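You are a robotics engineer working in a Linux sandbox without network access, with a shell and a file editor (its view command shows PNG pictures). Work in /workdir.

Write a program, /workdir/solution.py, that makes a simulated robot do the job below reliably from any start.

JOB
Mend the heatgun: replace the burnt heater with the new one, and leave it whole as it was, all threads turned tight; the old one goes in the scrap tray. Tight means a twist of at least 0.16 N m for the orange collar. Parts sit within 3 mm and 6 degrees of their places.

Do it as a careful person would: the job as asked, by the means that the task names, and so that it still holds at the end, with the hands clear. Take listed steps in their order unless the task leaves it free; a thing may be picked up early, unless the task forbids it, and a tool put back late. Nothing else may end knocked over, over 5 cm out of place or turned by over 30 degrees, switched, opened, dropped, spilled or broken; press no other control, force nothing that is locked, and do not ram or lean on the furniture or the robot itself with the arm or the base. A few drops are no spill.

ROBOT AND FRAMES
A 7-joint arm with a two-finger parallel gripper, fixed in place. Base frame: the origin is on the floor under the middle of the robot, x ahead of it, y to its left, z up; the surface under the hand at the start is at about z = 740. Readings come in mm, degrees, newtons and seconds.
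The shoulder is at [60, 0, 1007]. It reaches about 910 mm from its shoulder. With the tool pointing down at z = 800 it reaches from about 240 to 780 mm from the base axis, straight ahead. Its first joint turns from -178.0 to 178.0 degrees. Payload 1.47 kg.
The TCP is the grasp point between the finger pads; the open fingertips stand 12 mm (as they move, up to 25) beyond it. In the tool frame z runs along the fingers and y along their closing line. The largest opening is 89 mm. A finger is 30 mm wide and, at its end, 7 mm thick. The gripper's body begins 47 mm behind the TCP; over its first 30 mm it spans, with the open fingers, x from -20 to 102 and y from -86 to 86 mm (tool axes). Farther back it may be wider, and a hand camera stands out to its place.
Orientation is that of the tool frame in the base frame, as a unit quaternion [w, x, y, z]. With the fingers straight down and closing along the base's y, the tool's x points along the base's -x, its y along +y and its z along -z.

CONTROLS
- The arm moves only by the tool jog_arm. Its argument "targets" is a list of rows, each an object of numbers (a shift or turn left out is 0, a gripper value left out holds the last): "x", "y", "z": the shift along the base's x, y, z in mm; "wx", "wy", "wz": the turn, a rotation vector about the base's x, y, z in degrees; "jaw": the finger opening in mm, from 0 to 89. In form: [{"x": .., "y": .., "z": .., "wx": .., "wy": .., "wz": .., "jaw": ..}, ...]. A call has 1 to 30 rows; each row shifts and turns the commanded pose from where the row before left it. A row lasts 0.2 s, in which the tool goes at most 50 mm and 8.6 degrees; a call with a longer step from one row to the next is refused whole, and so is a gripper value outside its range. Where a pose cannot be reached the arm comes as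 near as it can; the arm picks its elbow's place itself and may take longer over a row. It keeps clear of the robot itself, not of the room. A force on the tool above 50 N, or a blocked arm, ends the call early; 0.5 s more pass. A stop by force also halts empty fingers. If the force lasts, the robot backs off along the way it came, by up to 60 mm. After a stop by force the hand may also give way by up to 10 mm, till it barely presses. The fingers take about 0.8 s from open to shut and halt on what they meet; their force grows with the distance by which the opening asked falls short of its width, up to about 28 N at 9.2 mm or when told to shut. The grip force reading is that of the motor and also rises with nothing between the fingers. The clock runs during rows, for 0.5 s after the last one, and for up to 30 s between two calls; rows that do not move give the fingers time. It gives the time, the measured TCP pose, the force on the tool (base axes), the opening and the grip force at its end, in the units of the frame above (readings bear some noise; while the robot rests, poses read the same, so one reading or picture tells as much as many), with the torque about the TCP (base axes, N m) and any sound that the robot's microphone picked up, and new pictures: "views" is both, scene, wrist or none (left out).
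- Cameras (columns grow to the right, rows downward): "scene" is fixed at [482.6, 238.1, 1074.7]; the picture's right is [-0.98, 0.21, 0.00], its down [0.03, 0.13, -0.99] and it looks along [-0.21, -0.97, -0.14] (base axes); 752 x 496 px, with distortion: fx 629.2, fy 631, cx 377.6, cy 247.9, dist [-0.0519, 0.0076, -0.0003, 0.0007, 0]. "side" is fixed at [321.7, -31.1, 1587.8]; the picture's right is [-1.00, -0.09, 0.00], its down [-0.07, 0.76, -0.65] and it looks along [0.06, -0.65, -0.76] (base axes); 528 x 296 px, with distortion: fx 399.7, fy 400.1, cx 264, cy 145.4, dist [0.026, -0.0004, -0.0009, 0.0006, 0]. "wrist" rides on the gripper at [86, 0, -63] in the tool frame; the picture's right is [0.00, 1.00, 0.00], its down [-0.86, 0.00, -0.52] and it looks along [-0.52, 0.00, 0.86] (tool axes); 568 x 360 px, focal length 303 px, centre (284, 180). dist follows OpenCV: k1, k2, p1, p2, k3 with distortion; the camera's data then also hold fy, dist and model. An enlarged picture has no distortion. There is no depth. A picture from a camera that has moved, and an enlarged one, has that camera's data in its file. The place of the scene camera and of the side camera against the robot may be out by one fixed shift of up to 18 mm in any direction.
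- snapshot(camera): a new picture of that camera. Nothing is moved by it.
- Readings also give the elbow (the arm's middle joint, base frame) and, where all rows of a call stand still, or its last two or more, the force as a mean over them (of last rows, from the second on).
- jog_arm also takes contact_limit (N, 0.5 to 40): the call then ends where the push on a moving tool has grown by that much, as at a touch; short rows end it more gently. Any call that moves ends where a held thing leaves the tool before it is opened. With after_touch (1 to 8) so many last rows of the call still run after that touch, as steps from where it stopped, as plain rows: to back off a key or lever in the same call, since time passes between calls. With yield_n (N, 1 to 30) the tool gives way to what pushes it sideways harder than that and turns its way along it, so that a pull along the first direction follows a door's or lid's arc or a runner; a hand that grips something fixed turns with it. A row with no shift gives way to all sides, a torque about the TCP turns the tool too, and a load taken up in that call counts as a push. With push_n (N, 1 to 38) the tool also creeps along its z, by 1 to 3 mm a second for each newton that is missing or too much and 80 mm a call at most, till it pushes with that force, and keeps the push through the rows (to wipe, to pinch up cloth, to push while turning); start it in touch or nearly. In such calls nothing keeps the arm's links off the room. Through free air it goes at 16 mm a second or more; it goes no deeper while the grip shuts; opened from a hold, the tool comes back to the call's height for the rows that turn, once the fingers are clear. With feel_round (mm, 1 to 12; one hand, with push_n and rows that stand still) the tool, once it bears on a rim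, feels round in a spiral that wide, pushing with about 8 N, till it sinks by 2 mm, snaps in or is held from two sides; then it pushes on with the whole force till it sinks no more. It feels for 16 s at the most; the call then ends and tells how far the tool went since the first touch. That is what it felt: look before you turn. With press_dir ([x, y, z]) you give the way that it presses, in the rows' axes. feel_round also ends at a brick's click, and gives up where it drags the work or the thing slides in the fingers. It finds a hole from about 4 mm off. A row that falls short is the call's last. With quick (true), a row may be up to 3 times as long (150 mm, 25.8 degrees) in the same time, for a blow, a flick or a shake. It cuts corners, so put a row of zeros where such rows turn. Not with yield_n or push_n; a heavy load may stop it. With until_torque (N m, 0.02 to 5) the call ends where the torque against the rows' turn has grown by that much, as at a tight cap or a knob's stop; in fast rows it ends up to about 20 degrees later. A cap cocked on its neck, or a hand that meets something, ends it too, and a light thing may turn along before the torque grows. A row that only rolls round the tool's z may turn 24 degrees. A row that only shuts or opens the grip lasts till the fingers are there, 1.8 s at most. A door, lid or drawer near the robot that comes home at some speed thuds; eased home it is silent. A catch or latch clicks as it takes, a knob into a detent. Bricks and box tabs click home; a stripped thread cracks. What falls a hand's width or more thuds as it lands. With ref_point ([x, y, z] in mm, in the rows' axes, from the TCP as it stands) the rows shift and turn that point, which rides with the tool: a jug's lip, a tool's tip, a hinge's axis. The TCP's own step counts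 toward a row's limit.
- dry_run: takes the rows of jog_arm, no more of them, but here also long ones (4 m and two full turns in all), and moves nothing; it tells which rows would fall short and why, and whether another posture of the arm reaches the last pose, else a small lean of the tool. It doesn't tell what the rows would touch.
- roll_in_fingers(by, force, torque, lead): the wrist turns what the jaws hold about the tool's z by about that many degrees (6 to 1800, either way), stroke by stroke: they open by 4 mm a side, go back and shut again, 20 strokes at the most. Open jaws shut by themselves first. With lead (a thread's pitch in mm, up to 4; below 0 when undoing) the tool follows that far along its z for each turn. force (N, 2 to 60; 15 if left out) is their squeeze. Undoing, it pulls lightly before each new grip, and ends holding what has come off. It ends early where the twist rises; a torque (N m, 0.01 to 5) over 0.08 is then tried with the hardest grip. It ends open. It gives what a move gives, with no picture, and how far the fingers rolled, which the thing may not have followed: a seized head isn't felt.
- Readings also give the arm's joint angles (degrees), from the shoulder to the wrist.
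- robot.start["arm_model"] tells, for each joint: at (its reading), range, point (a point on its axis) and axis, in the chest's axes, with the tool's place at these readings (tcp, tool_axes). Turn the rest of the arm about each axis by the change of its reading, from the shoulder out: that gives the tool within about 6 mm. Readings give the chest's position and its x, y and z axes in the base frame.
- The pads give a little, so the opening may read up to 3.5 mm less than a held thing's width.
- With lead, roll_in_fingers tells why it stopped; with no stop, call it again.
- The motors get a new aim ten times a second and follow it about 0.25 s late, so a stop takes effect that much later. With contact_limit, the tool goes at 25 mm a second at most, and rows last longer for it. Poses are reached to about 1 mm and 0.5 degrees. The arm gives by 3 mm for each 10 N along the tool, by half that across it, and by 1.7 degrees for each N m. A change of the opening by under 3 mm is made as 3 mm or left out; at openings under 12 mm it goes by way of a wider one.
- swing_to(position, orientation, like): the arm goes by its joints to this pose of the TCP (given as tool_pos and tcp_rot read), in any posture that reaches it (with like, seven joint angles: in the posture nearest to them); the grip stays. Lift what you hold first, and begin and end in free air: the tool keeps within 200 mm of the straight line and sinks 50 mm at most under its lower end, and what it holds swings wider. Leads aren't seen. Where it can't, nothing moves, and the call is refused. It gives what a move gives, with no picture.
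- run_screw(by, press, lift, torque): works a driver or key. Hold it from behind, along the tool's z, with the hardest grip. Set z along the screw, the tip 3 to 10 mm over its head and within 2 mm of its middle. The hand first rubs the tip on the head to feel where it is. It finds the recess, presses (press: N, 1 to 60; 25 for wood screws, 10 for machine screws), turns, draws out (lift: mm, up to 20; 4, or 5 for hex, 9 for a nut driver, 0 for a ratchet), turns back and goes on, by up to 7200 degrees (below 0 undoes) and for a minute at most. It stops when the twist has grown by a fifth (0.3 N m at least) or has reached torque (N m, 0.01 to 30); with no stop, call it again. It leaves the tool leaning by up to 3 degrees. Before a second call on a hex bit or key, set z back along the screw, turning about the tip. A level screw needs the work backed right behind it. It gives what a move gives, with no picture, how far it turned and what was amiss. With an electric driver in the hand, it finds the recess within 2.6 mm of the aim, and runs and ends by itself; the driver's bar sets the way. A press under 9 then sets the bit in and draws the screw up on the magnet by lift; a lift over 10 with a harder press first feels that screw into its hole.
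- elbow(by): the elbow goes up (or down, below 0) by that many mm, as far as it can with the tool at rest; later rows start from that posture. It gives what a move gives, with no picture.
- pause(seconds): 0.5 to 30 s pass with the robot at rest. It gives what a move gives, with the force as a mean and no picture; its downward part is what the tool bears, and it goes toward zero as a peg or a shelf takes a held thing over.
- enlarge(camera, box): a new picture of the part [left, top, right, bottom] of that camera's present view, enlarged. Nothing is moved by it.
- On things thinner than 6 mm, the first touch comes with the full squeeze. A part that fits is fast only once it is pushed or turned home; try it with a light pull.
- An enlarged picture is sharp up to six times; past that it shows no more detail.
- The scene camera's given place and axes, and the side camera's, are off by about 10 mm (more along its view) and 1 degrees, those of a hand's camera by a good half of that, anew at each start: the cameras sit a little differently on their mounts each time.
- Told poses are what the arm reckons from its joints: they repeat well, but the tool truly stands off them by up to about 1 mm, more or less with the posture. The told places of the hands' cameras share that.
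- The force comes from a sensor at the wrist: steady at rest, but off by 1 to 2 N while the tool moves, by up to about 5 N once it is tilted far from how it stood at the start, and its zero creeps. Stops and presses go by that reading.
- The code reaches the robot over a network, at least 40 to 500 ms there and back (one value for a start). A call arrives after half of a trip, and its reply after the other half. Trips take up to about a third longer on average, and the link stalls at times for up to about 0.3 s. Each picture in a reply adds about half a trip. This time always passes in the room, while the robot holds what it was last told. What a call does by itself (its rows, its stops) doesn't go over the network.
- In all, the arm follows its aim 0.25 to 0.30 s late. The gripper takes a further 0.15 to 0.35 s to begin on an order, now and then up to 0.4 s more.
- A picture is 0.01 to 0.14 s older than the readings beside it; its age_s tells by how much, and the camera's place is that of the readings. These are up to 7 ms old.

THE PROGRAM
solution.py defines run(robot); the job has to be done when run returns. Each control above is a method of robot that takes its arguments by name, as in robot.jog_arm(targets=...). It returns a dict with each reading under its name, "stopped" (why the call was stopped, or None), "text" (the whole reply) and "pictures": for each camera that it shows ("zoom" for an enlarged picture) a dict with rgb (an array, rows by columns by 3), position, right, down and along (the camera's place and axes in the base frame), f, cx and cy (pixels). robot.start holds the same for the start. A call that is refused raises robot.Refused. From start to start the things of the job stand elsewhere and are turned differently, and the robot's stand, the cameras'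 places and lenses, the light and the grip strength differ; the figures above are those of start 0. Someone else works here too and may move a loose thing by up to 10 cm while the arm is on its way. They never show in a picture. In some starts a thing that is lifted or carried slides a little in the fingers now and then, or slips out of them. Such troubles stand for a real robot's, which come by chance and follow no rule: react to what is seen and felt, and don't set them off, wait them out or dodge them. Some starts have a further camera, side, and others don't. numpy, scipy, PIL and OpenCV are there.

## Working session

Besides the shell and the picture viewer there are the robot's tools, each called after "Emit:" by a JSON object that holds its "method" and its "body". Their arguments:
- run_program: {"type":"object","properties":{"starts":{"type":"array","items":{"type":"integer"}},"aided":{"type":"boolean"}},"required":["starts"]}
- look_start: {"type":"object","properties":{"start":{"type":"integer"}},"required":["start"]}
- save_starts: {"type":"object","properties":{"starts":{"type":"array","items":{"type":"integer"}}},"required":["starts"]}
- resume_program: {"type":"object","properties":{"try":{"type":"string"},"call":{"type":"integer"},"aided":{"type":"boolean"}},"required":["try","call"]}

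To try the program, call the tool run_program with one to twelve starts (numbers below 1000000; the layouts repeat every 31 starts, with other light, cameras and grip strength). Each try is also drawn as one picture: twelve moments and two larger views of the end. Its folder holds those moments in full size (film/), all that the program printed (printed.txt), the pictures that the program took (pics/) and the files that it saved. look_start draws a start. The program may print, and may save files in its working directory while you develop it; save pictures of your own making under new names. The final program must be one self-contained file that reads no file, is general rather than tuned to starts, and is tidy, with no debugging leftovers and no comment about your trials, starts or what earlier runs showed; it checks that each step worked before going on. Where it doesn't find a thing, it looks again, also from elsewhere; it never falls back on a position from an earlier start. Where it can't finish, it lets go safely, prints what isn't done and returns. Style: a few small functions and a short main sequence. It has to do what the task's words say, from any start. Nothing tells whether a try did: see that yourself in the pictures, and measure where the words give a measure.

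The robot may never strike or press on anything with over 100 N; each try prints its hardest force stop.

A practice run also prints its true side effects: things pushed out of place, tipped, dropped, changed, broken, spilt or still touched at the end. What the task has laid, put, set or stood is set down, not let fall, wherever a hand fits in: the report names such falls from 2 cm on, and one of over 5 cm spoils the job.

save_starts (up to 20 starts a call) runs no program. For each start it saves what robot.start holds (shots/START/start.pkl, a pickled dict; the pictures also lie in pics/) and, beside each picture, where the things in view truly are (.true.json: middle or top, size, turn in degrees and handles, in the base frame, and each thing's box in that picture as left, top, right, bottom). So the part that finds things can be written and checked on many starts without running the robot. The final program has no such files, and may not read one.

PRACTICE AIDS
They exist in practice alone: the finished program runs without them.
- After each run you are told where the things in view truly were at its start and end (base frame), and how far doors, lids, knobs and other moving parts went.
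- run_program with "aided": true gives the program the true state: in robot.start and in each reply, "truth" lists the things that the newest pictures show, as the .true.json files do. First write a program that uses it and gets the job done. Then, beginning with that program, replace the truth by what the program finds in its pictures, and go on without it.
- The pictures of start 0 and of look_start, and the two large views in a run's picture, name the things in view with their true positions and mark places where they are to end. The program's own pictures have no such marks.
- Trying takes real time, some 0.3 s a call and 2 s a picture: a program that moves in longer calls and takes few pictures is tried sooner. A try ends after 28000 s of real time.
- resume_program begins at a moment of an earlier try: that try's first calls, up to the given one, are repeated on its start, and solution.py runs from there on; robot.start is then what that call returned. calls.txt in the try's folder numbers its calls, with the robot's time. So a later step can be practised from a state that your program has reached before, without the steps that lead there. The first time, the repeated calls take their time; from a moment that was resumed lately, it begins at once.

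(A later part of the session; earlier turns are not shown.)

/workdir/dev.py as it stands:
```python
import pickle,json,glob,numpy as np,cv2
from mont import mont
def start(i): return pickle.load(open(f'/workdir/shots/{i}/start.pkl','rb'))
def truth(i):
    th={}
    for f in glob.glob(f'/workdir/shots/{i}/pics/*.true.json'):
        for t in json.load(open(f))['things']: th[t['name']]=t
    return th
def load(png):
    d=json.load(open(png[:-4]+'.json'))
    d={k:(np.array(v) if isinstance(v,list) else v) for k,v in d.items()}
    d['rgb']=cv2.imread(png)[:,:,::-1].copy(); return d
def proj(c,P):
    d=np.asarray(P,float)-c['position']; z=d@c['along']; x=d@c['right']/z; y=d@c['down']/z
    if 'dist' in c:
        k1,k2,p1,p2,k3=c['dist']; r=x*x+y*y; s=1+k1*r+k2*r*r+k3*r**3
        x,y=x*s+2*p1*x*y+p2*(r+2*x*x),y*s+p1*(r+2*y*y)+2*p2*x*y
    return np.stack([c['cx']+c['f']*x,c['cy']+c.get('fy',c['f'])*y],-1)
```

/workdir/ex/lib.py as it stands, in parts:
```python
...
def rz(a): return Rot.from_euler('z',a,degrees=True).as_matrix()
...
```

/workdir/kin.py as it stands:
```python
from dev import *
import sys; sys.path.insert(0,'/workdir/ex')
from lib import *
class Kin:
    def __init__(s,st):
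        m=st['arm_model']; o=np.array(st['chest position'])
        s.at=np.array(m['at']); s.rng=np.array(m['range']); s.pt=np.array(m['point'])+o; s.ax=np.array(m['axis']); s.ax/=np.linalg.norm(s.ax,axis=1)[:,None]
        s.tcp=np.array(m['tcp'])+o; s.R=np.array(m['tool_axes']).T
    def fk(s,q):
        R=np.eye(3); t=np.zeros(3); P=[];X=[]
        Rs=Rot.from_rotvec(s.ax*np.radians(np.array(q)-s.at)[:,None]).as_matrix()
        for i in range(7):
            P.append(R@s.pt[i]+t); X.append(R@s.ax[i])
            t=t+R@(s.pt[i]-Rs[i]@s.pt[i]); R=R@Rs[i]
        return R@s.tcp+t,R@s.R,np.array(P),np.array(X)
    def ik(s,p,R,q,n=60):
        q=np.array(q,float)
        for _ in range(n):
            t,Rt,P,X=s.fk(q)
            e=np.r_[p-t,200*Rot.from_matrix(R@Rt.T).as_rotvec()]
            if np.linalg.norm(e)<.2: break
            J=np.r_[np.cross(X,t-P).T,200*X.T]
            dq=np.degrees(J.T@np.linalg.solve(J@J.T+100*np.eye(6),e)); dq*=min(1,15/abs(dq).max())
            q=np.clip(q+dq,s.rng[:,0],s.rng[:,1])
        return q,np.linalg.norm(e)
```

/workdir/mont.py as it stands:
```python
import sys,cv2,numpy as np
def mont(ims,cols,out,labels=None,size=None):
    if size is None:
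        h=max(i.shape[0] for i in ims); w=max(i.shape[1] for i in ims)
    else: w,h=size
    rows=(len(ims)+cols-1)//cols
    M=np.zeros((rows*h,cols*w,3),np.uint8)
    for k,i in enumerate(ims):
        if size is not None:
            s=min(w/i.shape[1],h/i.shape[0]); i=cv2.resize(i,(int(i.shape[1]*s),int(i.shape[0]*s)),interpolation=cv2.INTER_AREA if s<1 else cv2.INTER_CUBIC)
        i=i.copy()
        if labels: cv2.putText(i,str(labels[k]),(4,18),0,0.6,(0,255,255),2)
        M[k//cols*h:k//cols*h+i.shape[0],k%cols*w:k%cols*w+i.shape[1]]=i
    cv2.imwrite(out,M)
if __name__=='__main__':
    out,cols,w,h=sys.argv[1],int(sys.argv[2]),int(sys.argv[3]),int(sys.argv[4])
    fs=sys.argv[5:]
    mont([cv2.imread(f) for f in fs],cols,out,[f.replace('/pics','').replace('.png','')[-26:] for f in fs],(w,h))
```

```bash
cd /workdir && ls ex runs && for f in e5 e6 e7 e8; do echo "#### $f"; cat ex/$f.py; done; cat shots/0/pics/*wrist*.json | head -80
```

```text
ex:
e1.py
e2.py
e3.py
e4.py
e5.py
e6.py
e7.py
e8.py
lib.py

runs:
003_start5
004_start6
005_start6
006_start6
007_start6
008_start6
009_start6
010_start6
011_start18
011_start19
011_start22
011_start25
011_start27
011_start37
011_start49
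011_start50
011_start53
011_start56
011_start58
011_start6
#### e5
def run(robot):
    a=A(robot)
    g=np.array([90,628,0.])
    head=np.degrees(np.arctan2(g[1],g[0]-60))
    R=aim(head)
    a.go(g+[0,0,940],R,jaw=50)
    a.go(g+[0,0,885],v=15,contact_limit=8,views='wrist')
    a.jaw(26); print(a.r['text'])
    a.by([0,0,5],v=1); 
    a.by([0,0,70],v=8,views='both'); tr(a,'brown sleeve','blue spacer','burnt heater')
    a.zoom(g+[0,0,890],90,'scene')
    a.by([-120,-180,0],v=30)
    a.go([a.p[0],a.p[1],885-94+15],v=20)
    a.by([0,0,-25],v=2,contact_limit=3,views='wrist'); tr(a,'brown sleeve','blue spacer')
    a.jaw(50)
    a.by([0,0,60],views='wrist'); tr(a,'brown sleeve','blue spacer')
    a.go([a.p[0],a.p[1],950])
    a.go(g+[0,0,950],jaw=40)
    a.zoom(g+[0,0,860],45)
    a.go(g+[0,0,868],v=15,contact_limit=8,views='wrist')
    a.jaw(0)
    for k in range(8):
        a.by([0,0,1.5],v=1.5,tag='pull'); print([l for l in a.r['text'].split('\n') if 'sound' in l or 'hear' in l])
    a.by([0,0,30],v=8,views='both'); tr(a,'burnt heater')
    a.zoom(g+[0,0,850],45,'scene')
    a.zoom(g+[0,0,828],30)
    for off in (0,2,4):
        a.go(g+[off,0,882],v=10)
        for k in range(9):
            a.by([0,0,-2],v=1,tag='push%d'%off); print([l for l in a.r['text'].split('\n') if 'sound' in l or 'hear' in l],end='')
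            if a.r['wrist_force'][2]>15: break
        a.robot.snapshot(camera='wrist')
        a.by([0,0,0],views='wrist'); tr(a,'burnt heater')
        a.go(g+[off,0,885],v=2)
#### e6
def run(robot):
    a=A(robot)
    g=np.array([90,628,0.])
    head=np.degrees(np.arctan2(g[1],g[0]-60))
    R=aim(head)
    a.go(g+[0,0,882],R,v=10)
    a.by([0,0,-15],v=1,contact_limit=3)
    for f in (15,20,25,30,35):
        r=a.take(robot.jog_arm(targets=[{}]*5,push_n=f,yield_n=3,views='wrist'),True); a.show('push%d'%f); extra(r); tr(a,'burnt heater')
    a.jaw(40); sync(a)
    a.go(g+[0,0,950],R,views='wrist'); tr(a,'burnt heater')
    s=np.array(find(a.r,'brown sleeve')['centre'])
    a.go([s[0],s[1],950],jaw=50); a.go([s[0],s[1],791],v=20); a.jaw(26); a.by([0,0,165],v=20)
    a.go(g+[0,0,955]); a.go(g+[0,0,875],v=3,contact_limit=3,views='wrist'); tr(a)
    a.jaw(50); sync(a); a.by([0,0,80],views='wrist'); tr(a)
    s=np.array(find(a.r,'steel barrel')['centre'])
    a.go([s[0],s[1],950],jaw=55); a.go([s[0],s[1],805],v=20); a.jaw(0); a.by([0,0,200],v=20)
    a.go(g+[0,0,1000]); a.go(g+[0,0,880],v=3,contact_limit=3,views='wrist'); tr(a)
    a.jaw(55); sync(a); a.by([0,0,100],views='wrist'); tr(a)
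    a.go(g+[0,-150,1030],jaw=72)
    R=aim(head,70); z=R[:,2]; g=g+[0,0,829]
    a.swing(g-130*z+[0,0,120],R,[head,20,0,130,0,-50,0])
    a.go(g-90*z+[0,0,6],R)
    a.go(g-8*z+[0,0,6],v=15)
    stroke(a,g,45,tag='back')
    for k in range(15):
        a.jaw(0)
        if k==0: a.by([0,0,-2])
        r=stroke(a,g,-90,-.5,w=5,until_torque=.2,views='wrist' if k in(0,1,2,10,11,12,13,14) else 'none'); extra(r); tr(a,'orange collar')
        if r['stopped']: break
        a.jaw(72)
        if k==0: a.by([0,0,2])
        stroke(a,g,90,tag='back')
    a.jaw(72)
#### e7
def run(robot):
    a=A(robot)
    g=np.array([90,628,829.])
    head=np.degrees(np.arctan2(g[1],g[0]-60))
    R=aim(head+45,70); z=R[:,2]
    a.go(g-8*z+[0,0,4],R)
    for k in range(11):
        a.jaw(0)
        r=stroke(a,g,-90,-.5,views='wrist' if k in(0,1,10) else 'none'); extra(r); tr(a,'orange collar')
        a.jaw(72)
        stroke(a,g,90,tag='back')
    stroke(a,g,-45)
    for j in range(9): stroke(a,g,-5,tag='base')
    stroke(a,g,45)
    for k in range(3):
        a.jaw(0)
        for j in range(9):
            r=stroke(a,g,-5,tag='step',views='wrist' if j==8 else 'none')
            if j==8: tr(a,'orange collar')
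        a.jaw(72)
        stroke(a,g,45,tag='back')
#### e8
def run(robot):
    a=A(robot); a.show=lambda t='':None
    t0={t['name']:t for t in robot.start['truth']}
    def rep(tag):
        h=find(a.r,'heater'); t=find(a.r,'gun scrap')
        print(tag,a.r['time_s'],a.mp,a.r['grip_width'],a.r['finger_force'],h and (h['centre'],np.array(h['centre'])-a.mp,h['yaw'],h['tilt']),t and (t['top'],t['yaw']),a.r['stopped'] or '',a.r.get('heard',''))
    rep('start')
    g=np.array(t0['orange collar']['centre']); ya=t0['orange collar']['yaw']
    head=np.degrees(np.arctan2(g[1],g[0]-60)); up=np.array([0,0,1.])
    a.go([*(g+rz(ya)@[50,-120,0])[:2],1080],aim(head,10),views='wrist'); rep('look')
    def top(h):
        p=np.array(h['centre']); r=np.degrees(np.arctan2(p[1],p[0]-60)); d=h['yaw']+90
        d=(d-r+90)%180-90+r
        return p,aim(d)
    p,R=top(find(a.r,'heater') or t0['heater'])
    a.go([p[0],p[1],1000],R,jaw=45,views='wrist'); rep('above')
    a.go([p[0],p[1],860],R,jaw=45,views='wrist'); rep('near')
    p2,R=top(find(a.r,'heater'))
    if np.linalg.norm(p2-p)>3: a.go([p[0],p[1],1000]); a.go([p2[0],p2[1],1000],R); p=p2
    for k in range(3):
        a.go([p[0],p[1],770],R,v=20,views='wrist'); rep('at')
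        a.jaw(0)
        a.by([0,0,60],v=20,views='wrist'); rep('lift')
        a.by([0,0,140],v=20)
        if a.r['stopped']: rep('up')
        q=g+rz(ya)@[-180-40*k,-180+60*k,0]
        a.go([q[0],q[1],970],aim(head),v=30,views='wrist'); rep('carried')
        if a.r['grip_width']<10: break
        a.go([q[0],q[1],772],v=20,views='wrist'); rep('down')
        a.jaw(45); a.by([0,0,80],views='wrist'); rep('left')
        p,R=top(find(a.r,'heater')); a.go([p[0],p[1],850],R)
{"position": [145.4, -418.8, 1207.6], "right": [-0.0013, 1.0, -0.0007], "down": [0.8554, 0.0015, 0.518], "along": [0.518, 0.0002, -0.8554], "f": 302.7, "cx": 284.0, "cy": 180.0, "age_s": 0.024}{"time_s": 0.0, "things": [{"name": "steel barrel", "centre": [380.0, -508.0, 878.0], "size": [44.0, 44.0, 100.0], "yaw": -135.0, "tilt": 0, "foot_top_z": [828.0, 928.0], "box": [198, 173, 235, 233]}, {"name": "heater", "centre": [323.0, -722.0, 753.0], "size": [31.0, 31.0, 75.0], "yaw": -21.0, "tilt": 96, "foot_top_z": [734.0, 772.0], "box": [79, 105, 103, 148]}, {"name": "orange collar", "centre": [380.0, -508.0, 829.0], "size": [58.0, 58.0, 19.0], "yaw": -135.0, "tilt": 0, "foot_top_z": [819.0, 838.0], "box": [202, 161, 243, 198]}]}
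```

```bash
cd /workdir && python3 mont.py v/w1.png 3 568 360 $(for i in 0 1 2 3 4 5 6 7 8 9 10 11; do ls shots/$i/pics/*wrist.png; done) && python3 mont.py v/s1.png 3 600 400 $(for i in 0 1 2 3 4 5 6 7 8 9 10 11; do ls shots/$i/pics/*scene.png; done) && ls runs/011_start18/pics runs/008_start6/pics
```

```text
runs/008_start6/pics:
144_wrist.json
144_wrist.png
148_scene.json
148_scene.png
148_wrist.json
148_wrist.png
149_scene.json
149_scene.png
150_zoom.json
150_zoom.png
153_wrist.json
153_wrist.png
155_wrist.json
155_wrist.png
159_wrist.json
159_wrist.png
160_zoom.json
160_zoom.png
161_wrist.json
161_wrist.png
171_scene.json
171_scene.png
171_wrist.json
171_wrist.png
172_scene.json
172_scene.png
173_zoom.json
173_zoom.png
174_wrist.json
174_wrist.png
175_zoom.json
175_zoom.png
186_wrist.json
186_wrist.png
187_wrist.json
187_wrist.png
200_wrist.json
200_wrist.png
201_wrist.json
201_wrist.png
214_wrist.json
214_wrist.png
215_wrist.json
215_wrist.png

runs/011_start18/pics:
000_scene.json
000_scene.png
000_side.json
000_side.png
000_wrist.json
000_wrist.png
001_wrist.json
001_wrist.png
002_wrist.json
002_wrist.png
004_wrist.json
004_wrist.png
005_wrist.json
005_wrist.png
008_wrist.json
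008_wrist.png
010_wrist.json
010_wrist.png
```

View /workdir/v/w1.png

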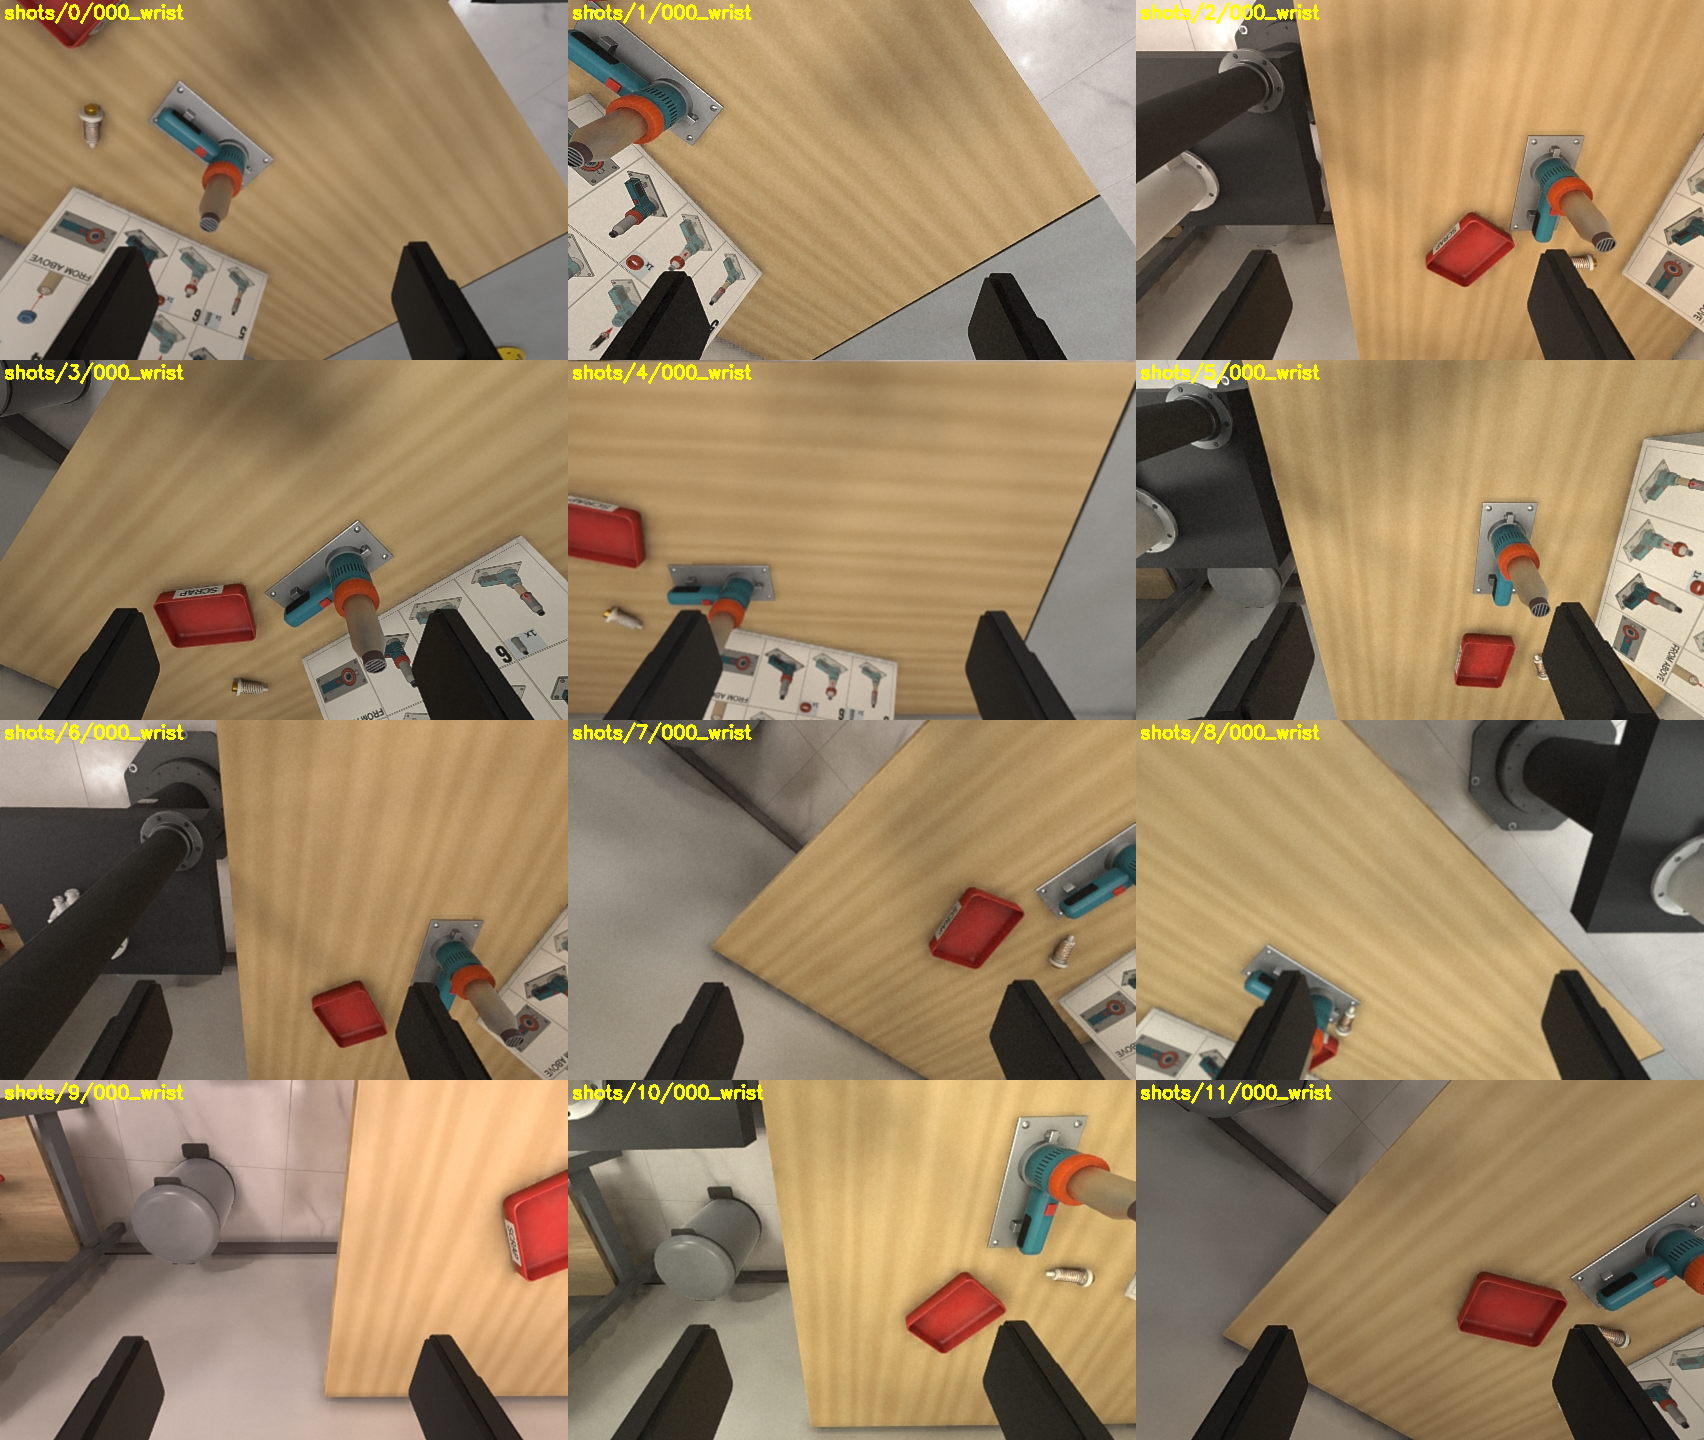

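View /workdir/v/s1.png

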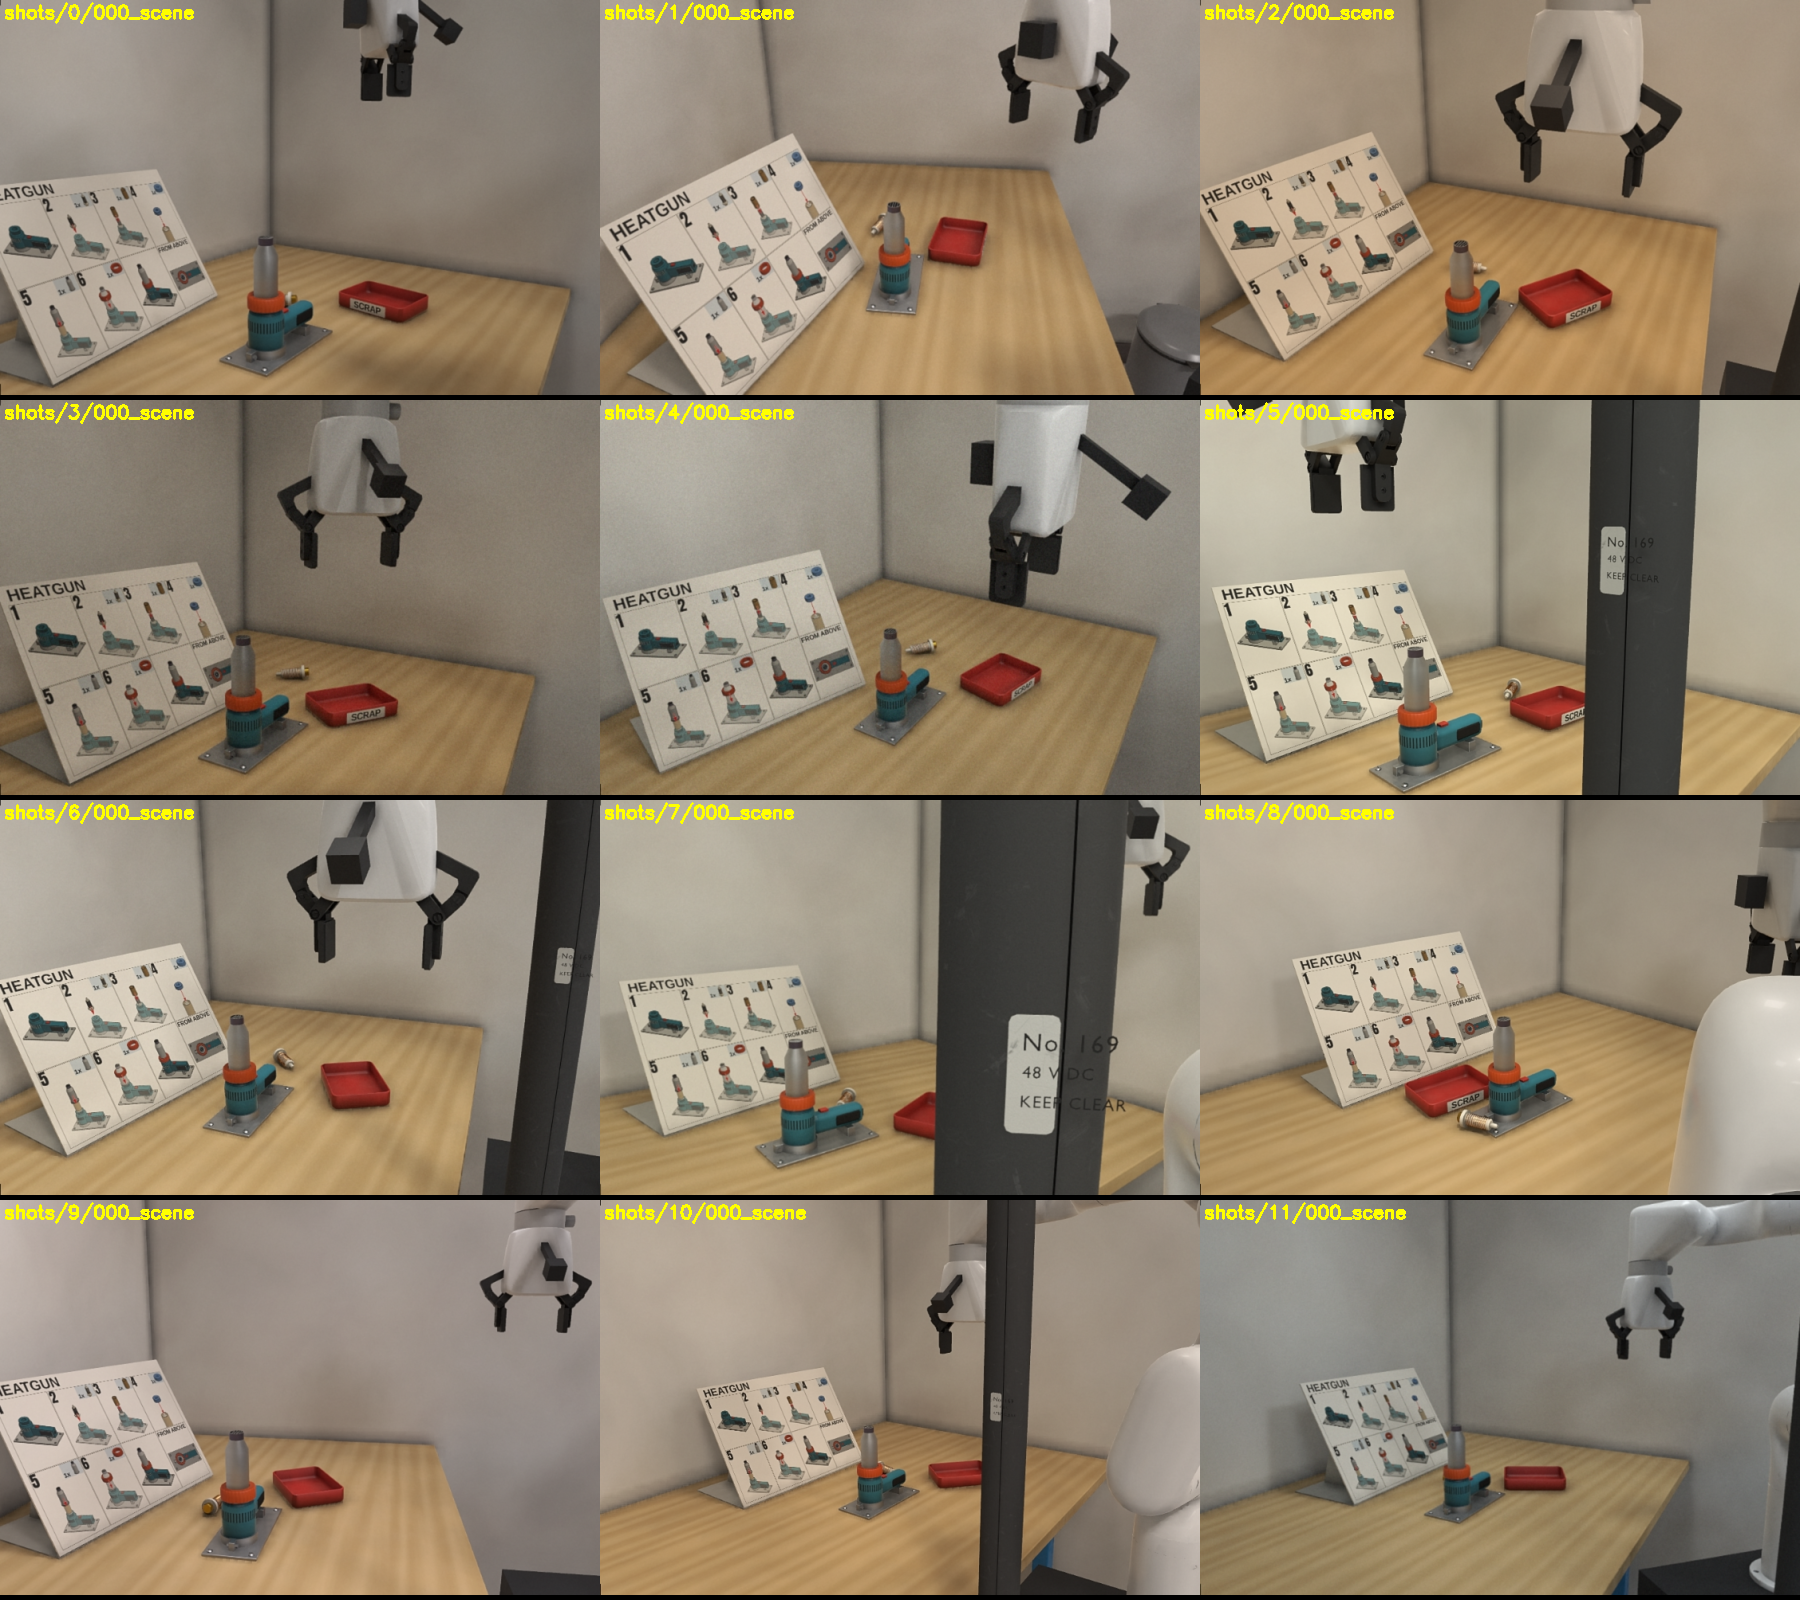

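```bash
cd /workdir && ls runs/006_start6/pics runs/007_start6/pics runs/009_start6/pics runs/005_start6/pics | grep png | tr '\n' ' '; python3 mont.py v/a.png 3 568 360 runs/008_start6/pics/{144_wrist,148_wrist,150_zoom,153_wrist,155_wrist,159_wrist,160_zoom,161_wrist,171_wrist,173_zoom,174_wrist,175_zoom}.png;  python3 mont.py v/b.png 3 568 360 runs/011_start18/pics/00{1,2,4,5,8}_wrist.png runs/011_start18/pics/010_wrist.png runs/011_start19/pics/00{1,2,4}_wrist.png runs/011_start22/pics/00{1,2,4}_wrist.png
```

```text
000_scene.png 000_side.png 000_wrist.png 005_scene.png 005_wrist.png 006_scene.png 007_zoom.png 018_wrist.png 026_wrist.png 034_wrist.png 041_wrist.png 049_wrist.png 057_wrist.png 065_wrist.png 073_wrist.png 081_wrist.png 089_wrist.png 096_wrist.png 103_wrist.png 108_scene.png 109_zoom.png 000_scene.png 000_side.png 000_wrist.png 034_scene.png 034_wrist.png 035_scene.png 036_zoom.png 115_scene.png 115_wrist.png 117_scene.png 117_wrist.png 125_wrist.png 126_scene.png 126_wrist.png 129_scene.png 129_wrist.png 130_scene.png 130_wrist.png 131_scene.png 132_zoom.png 133_wrist.png 135_scene.png 135_wrist.png 137_scene.png 137_wrist.png 140_wrist.png 141_zoom.png 142_scene.png 143_zoom.png 145_wrist.png 146_zoom.png 173_scene.png 173_wrist.png 176_wrist.png 177_wrist.png 178_wrist.png 179_wrist.png 180_wrist.png 183_wrist.png 189_wrist.png 192_wrist.png 198_wrist.png 200_wrist.png 202_wrist.png 211_wrist.png 
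```

View /workdir/v/a.png

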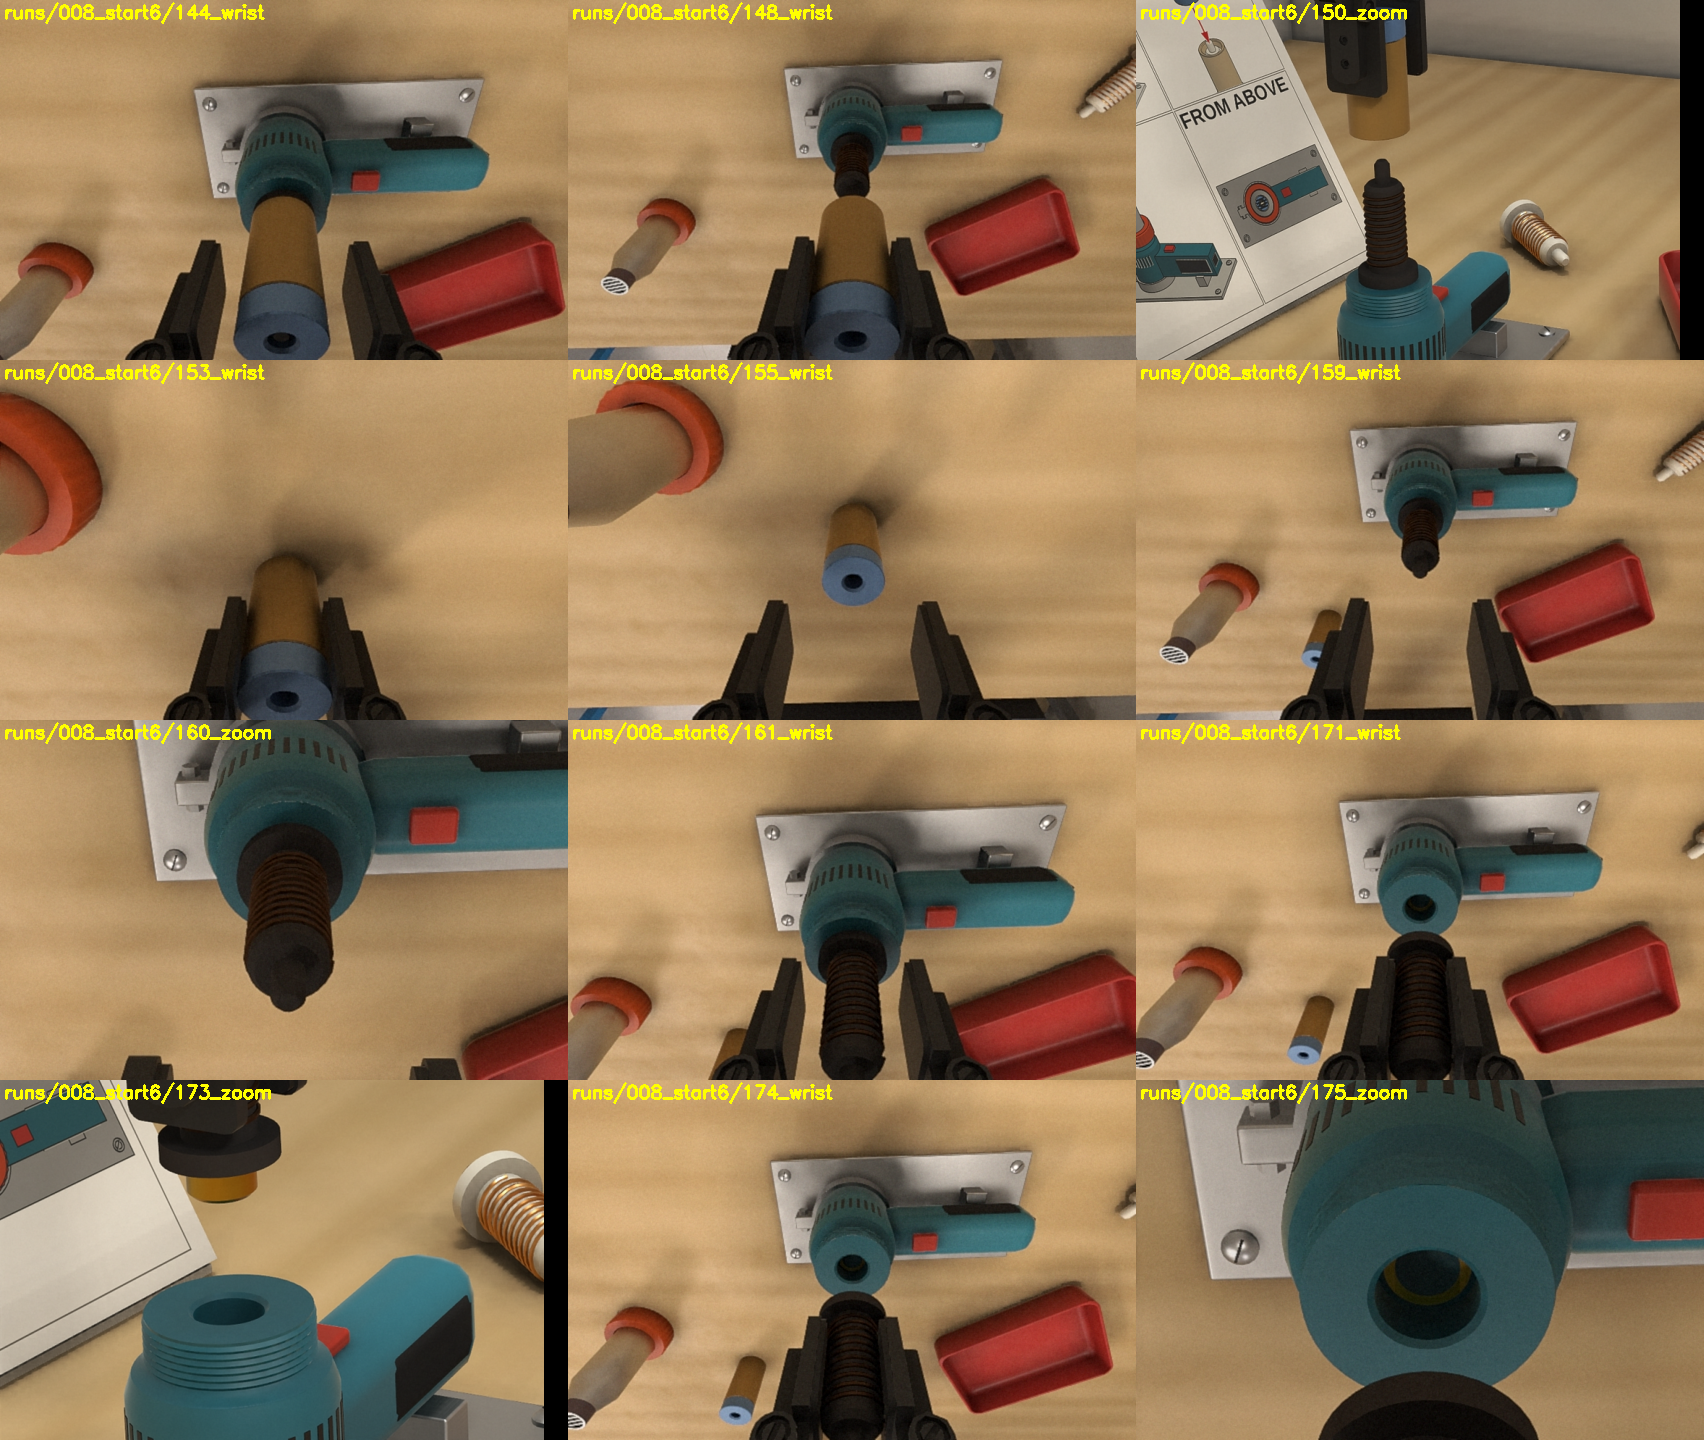

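View /workdir/v/b.png

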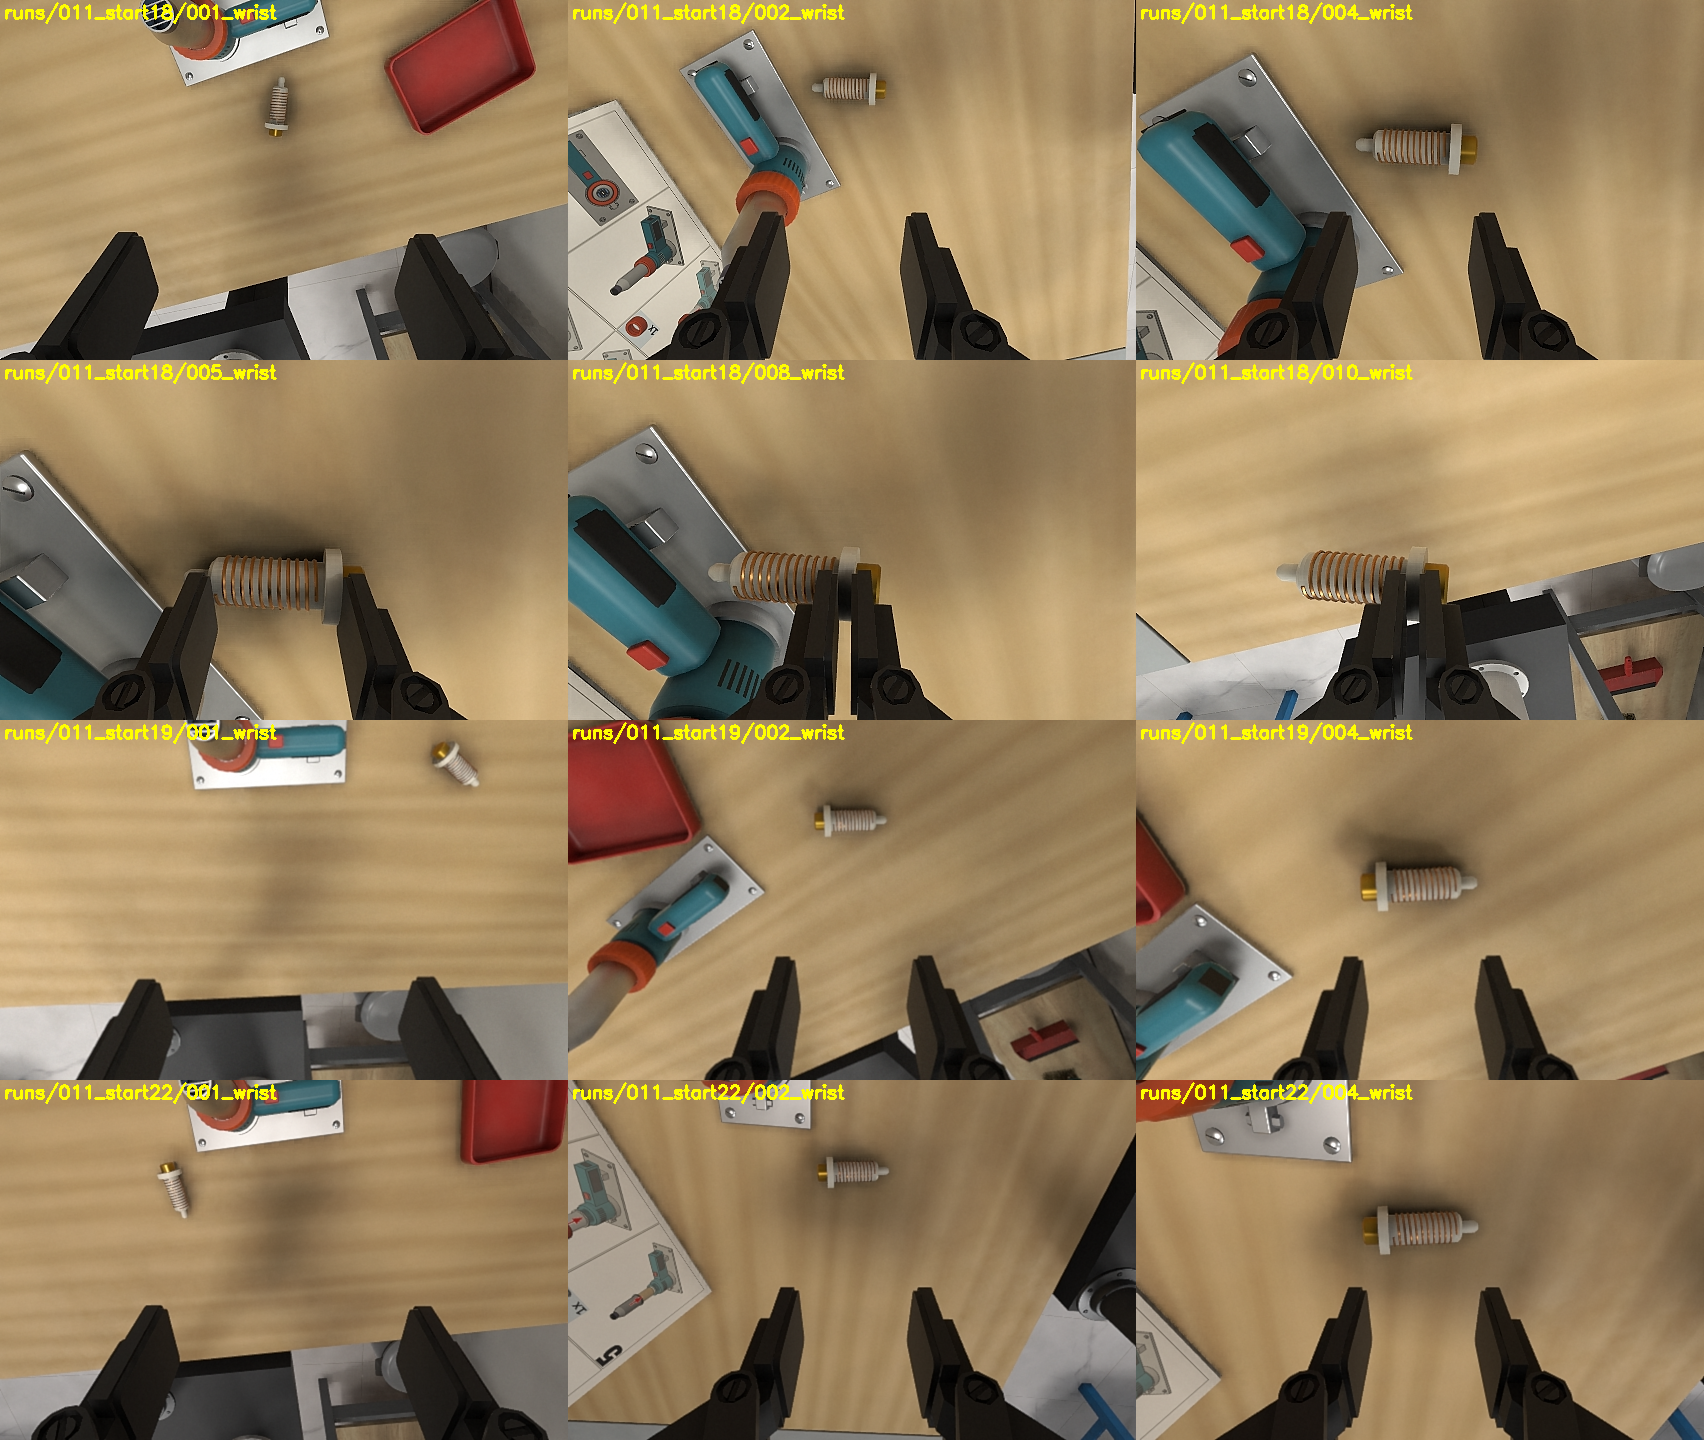

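```bash
cd /workdir && cat > t1.py <<'E'
from kin import *
st=start(0); k=Kin(st); print(st['arm_model'].keys()); print(k.rng.T)
t,R,P,X=k.fk(np.zeros(7)); print(t,R,P,X,sep='\n')
for i in range(31):
    T=truth(i); g=np.array(T['orange collar']['centre']); ya=T['orange collar']['yaw']; M=rz(-ya)
    o=''
    for n in ('heater','gun scrap','leaflet'):
        t=T.get(n)
        if t is None: o+=' | %s none'%n; continue
        c=np.array(t.get('centre',t.get('top'))); r=np.hypot(c[0]-60,c[1]); hd=np.degrees(np.arctan2(c[1],c[0]-60))
        o+=' | %s uv %4d %4d yaw %4d r %d rel %3d'%(n[:3],*(M@(c-g))[:2],(t['yaw']-ya+90)%180-90,r,(t['yaw']-hd+90)%180-90)
    print(i,g[2],o)
print(truth(0)['leaflet'],truth(0)['gun scrap'])
E
python3 t1.py; grep -E "^push0|^pull|^push2" runs/008_start6/printed.txt | cut -c1-150 | head -40
```

```text
dict_keys(['at', 'range', 'point', 'axis', 'slides', 'tcp', 'tool_axes'])
[[-175. -116. -175.   -3. -175.  -95. -175.]
 [ 175.  118.  175.  181.  175.  178.  175.]]
[ -41.03    0.1  1889.29]
[[-1. -0. -0.]
 [ 0. -1. -0.]
 [-0. -0.  1.]]
[[  60.1     0.2  1007.  ]
 [  60.1     0.2  1007.  ]
 [  60.07    0.17 1299.98]
 [ 112.56    0.16 1300.01]
 [  34.99    0.18 1642.46]
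 [  34.99    0.18 1642.46]
 [ -41.08    0.15 1739.49]]
[[ 0.  0.  1.]
 [ 0.  1.  0.]
 [-0. -0.  1.]
 [ 0.  1.  0.]
 [-0.  0.  1.]
 [ 0.  1. -0.]
 [-0. -0.  1.]]
0 829.0  | hea uv  191  111 yaw  -66 r 768 rel  48 | gun scrap none | leaflet none
1 829.0  | hea uv  237   67 yaw  -19 r 818 rel -78 | gun uv  183 -116 yaw   -9 r 634 rel -63 | leaflet none
2 829.0  | hea uv  214   99 yaw  -79 r 752 rel  25 | gun uv  178 -122 yaw  -35 r 530 rel  72 | leaflet none
3 829.0  | hea uv  335  104 yaw  -60 r 811 rel  54 | gun uv  232  -84 yaw  -37 r 597 rel  75 | leaflet none
4 829.0  | hea uv  263   90 yaw  -44 r 815 rel  75 | gun uv  228 -125 yaw  -14 r 615 rel -67 | leaflet none
5 829.0  | hea uv  341  125 yaw   26 r 839 rel -37 | gun uv  322   -9 yaw   -5 r 712 rel -65 | leaflet none
6 829.0  | hea uv  240   21 yaw   51 r 702 rel -16 | gun uv  169 -157 yaw   29 r 511 rel -38 | leaflet none
7 829.0  | hea uv  162  114 yaw   38 r 767 rel -39 | gun uv  256  -58 yaw   22 r 630 rel -44 | leaflet none
8 829.0  | hea uv  -63   -2 yaw  -50 r 606 rel  56 | gun uv  -28  126 yaw   -4 r 740 rel -78 | leaflet none
9 829.0  | hea uv  118   83 yaw   -6 r 753 rel -76 | gun uv  233  -77 yaw   29 r 659 rel -27 | leaflet none
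10 829.0  | hea uv  187  100 yaw   85 r 794 rel  18 | gun uv  268  -84 yaw  -42 r 674 rel  84 | leaflet none
11 829.0  | hea uv  152  101 yaw  -60 r 751 rel  41 | gun uv  239  -68 yaw  -62 r 614 rel  50 | leaflet none
12 829.0  | hea uv  292  111 yaw  -22 r 806 rel -88 | gun uv  247  -72 yaw  -19 r 621 rel -82 | leaflet none
13 829.0  | hea uv  115  -69 yaw    5 r 592 rel -65 | gun uv  310  -31 yaw  -36 r 713 rel  87 | leaflet none
14 829.0  | hea uv   97  139 yaw   43 r 820 rel -41 | gun uv  322  -59 yaw  -29 r 688 rel  87 | leaflet none
15 829.0  | hea uv  103   86 yaw  -55 r 729 rel  42 | gun uv  249  132 yaw    0 r 806 rel -72 | leaflet none
16 829.0  | hea uv  236   74 yaw   10 r 769 rel -55 | gun uv  200 -119 yaw    7 r 580 rel -54 | leaflet none
17 829.0  | hea uv  205  129 yaw   50 r 791 rel -14 | gun uv  265  -82 yaw  -25 r 642 rel -76 | leaflet none
18 829.0  | hea uv   47 -106 yaw   65 r 519 rel   2 | gun uv  275 -128 yaw   15 r 640 rel -28 | leaflet none
19 829.0  | hea uv  273  -32 yaw  -36 r 668 rel  80 | gun uv   91  128 yaw  -25 r 765 rel  74 | leaflet none
20 829.0  | hea uv  153   60 yaw  -32 r 716 rel  86 | gun uv  264 -112 yaw   30 r 643 rel -15 | leaflet none
21 829.0  | hea uv  375   21 yaw  -51 r 756 rel  68 | gun uv  267 -115 yaw   12 r 583 rel -50 | leaflet none
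22 829.0  | hea uv  -97  -91 yaw  -86 r 537 rel   2 | gun uv  336  -27 yaw  -87 r 730 rel  37 | leaflet none
23 829.0  | hea uv    8  111 yaw  -73 r 739 rel  16 | gun uv  174 -144 yaw   37 r 507 rel -35 | leaflet none
24 829.0  | hea uv  220   20 yaw   57 r 736 rel  -4 | gun uv  324   36 yaw  -70 r 804 rel  54 | leaflet none
25 829.0  | hea uv  113 -124 yaw  -41 r 559 rel  74 | gun uv  309   69 yaw   27 r 823 rel -30 | leaflet none
26 829.0  | hea uv  195   67 yaw   20 r 730 rel -52 | gun uv  247 -103 yaw   -1 r 593 rel -63 | leaflet none
27 829.0  | hea uv -115  -67 yaw   24 r 505 rel -57 | gun uv  115  151 yaw  -20 r 781 rel -87 | leaflet none
28 829.0  | hea uv  -71   61 yaw   64 r 689 rel -25 | gun uv  230   -1 yaw    1 r 699 rel -62 | leaflet none
29 829.0  | hea uv  268   47 yaw   83 r 759 rel  20 | gun uv  287 -116 yaw    8 r 629 rel -46 | leaflet none
30 829.0  | hea uv  127  146 yaw    7 r 776 rel -78 | gun uv  282   28 yaw    3 r 689 rel -69 | leaflet none
pull t 266.2 p [ 90.1 627.6 867.4] dp [ 0.1 -0.4 -2.1] dR [0. 0. 0.] F [-0.4, 0.8, -3.8] T [0.13, -0.07, 0.0] w 22.0 27.9 q [84, 36, 4, 83, -3, 61, 2]
pull t 267.0 p [ 90.1 627.6 867.4] dp [ 0.1 -0.4 -3.6] dR [0. 0. 0.] F [-0.5, 0.9, -6.8] T [0.14, -0.07, 0.0] w 22.0 27.7 q [84, 36, 4, 83, -3, 61, 2]
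pull t 267.8 p [ 90.1 627.6 867.5] dp [ 0.1 -0.4 -5. ] dR [0. 0. 0.] F [-0.4, 1.8, -11.3] T [0.17, -0.07, 0.0] w 22.0 27.5 q [84, 36, 4, 83, -3, 61, 2
pull t 268.6 p [ 90.1 627.6 867.5] dp [ 0.1 -0.4 -6.5] dR [0. 0. 0.] F [-0.5, 1.4, -14.6] T [0.21, -0.08, -0.01] w 22.0 28.3 q [84, 36, 4, 83, -3, 61,
pull t 269.5 p [ 90.1 627.6 868.7] dp [ 0.1 -0.4 -6.8] dR [0. 0. 0.] F [-0.4, 1.8, -15.6] T [0.22, -0.06, 0.0] w 22.0 27.6 q [84, 36, 4, 83, -3, 61, 2
pull t 270.3 p [ 90.1 627.6 869.9] dp [ 0.1 -0.4 -7.1] dR [0. 0. 0.] F [-0.5, 1.9, -15.8] T [0.22, -0.08, 0.0] w 22.0 27.8 q [84, 36, 4, 83, -3, 61, 2
pull t 271.1 p [ 90.3 630.9 886.5] dp [0.3 2.9 8. ] dR [ 0.97 -0.19  0.  ] F [-0.1, -0.5, 2.6] T [0.11, -0.03, 0.0] w 22.0 27.8 q [84, 35, 4, 82, -3, 
pull t 271.9 p [ 89.8 628.  879.9] dp [-0.2  0.  -0.1] dR [ 0.16 -0.    0.  ] F [-0.4, -0.6, -0.8] T [0.1, -0.06, 0.0] w 22.0 27.9 q [84, 35, 4, 82, -
push0 t 276.4 p [ 89.6 627.1 879.6] dp [-0.4 -0.9 -0.4] dR [0. 0. 0.] F [0.0, -0.3, 0.0] T [0.05, 0.0, 0.0] w 22.0 27.4 q [84, 35, 4, 82, -3, 62, 2]  
push2 t 290.2 p [ 92.1 627.4 880.5] dp [ 0.1 -0.6  0.5] dR [ 0.16 -0.    0.  ] F [-0.3, -0.9, -0.7] T [0.13, -0.05, 0.0] w 22.0 28.0 q [84, 35, 5, 82,Traceback (most recent call last):
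  File "/workdir/t1.py", line 13, in <module>
    print(truth(0)['leaflet'],truth(0)['gun scrap'])
          ~~~~~~~~^^^^^^^^^^^
KeyError: 'leaflet'
```

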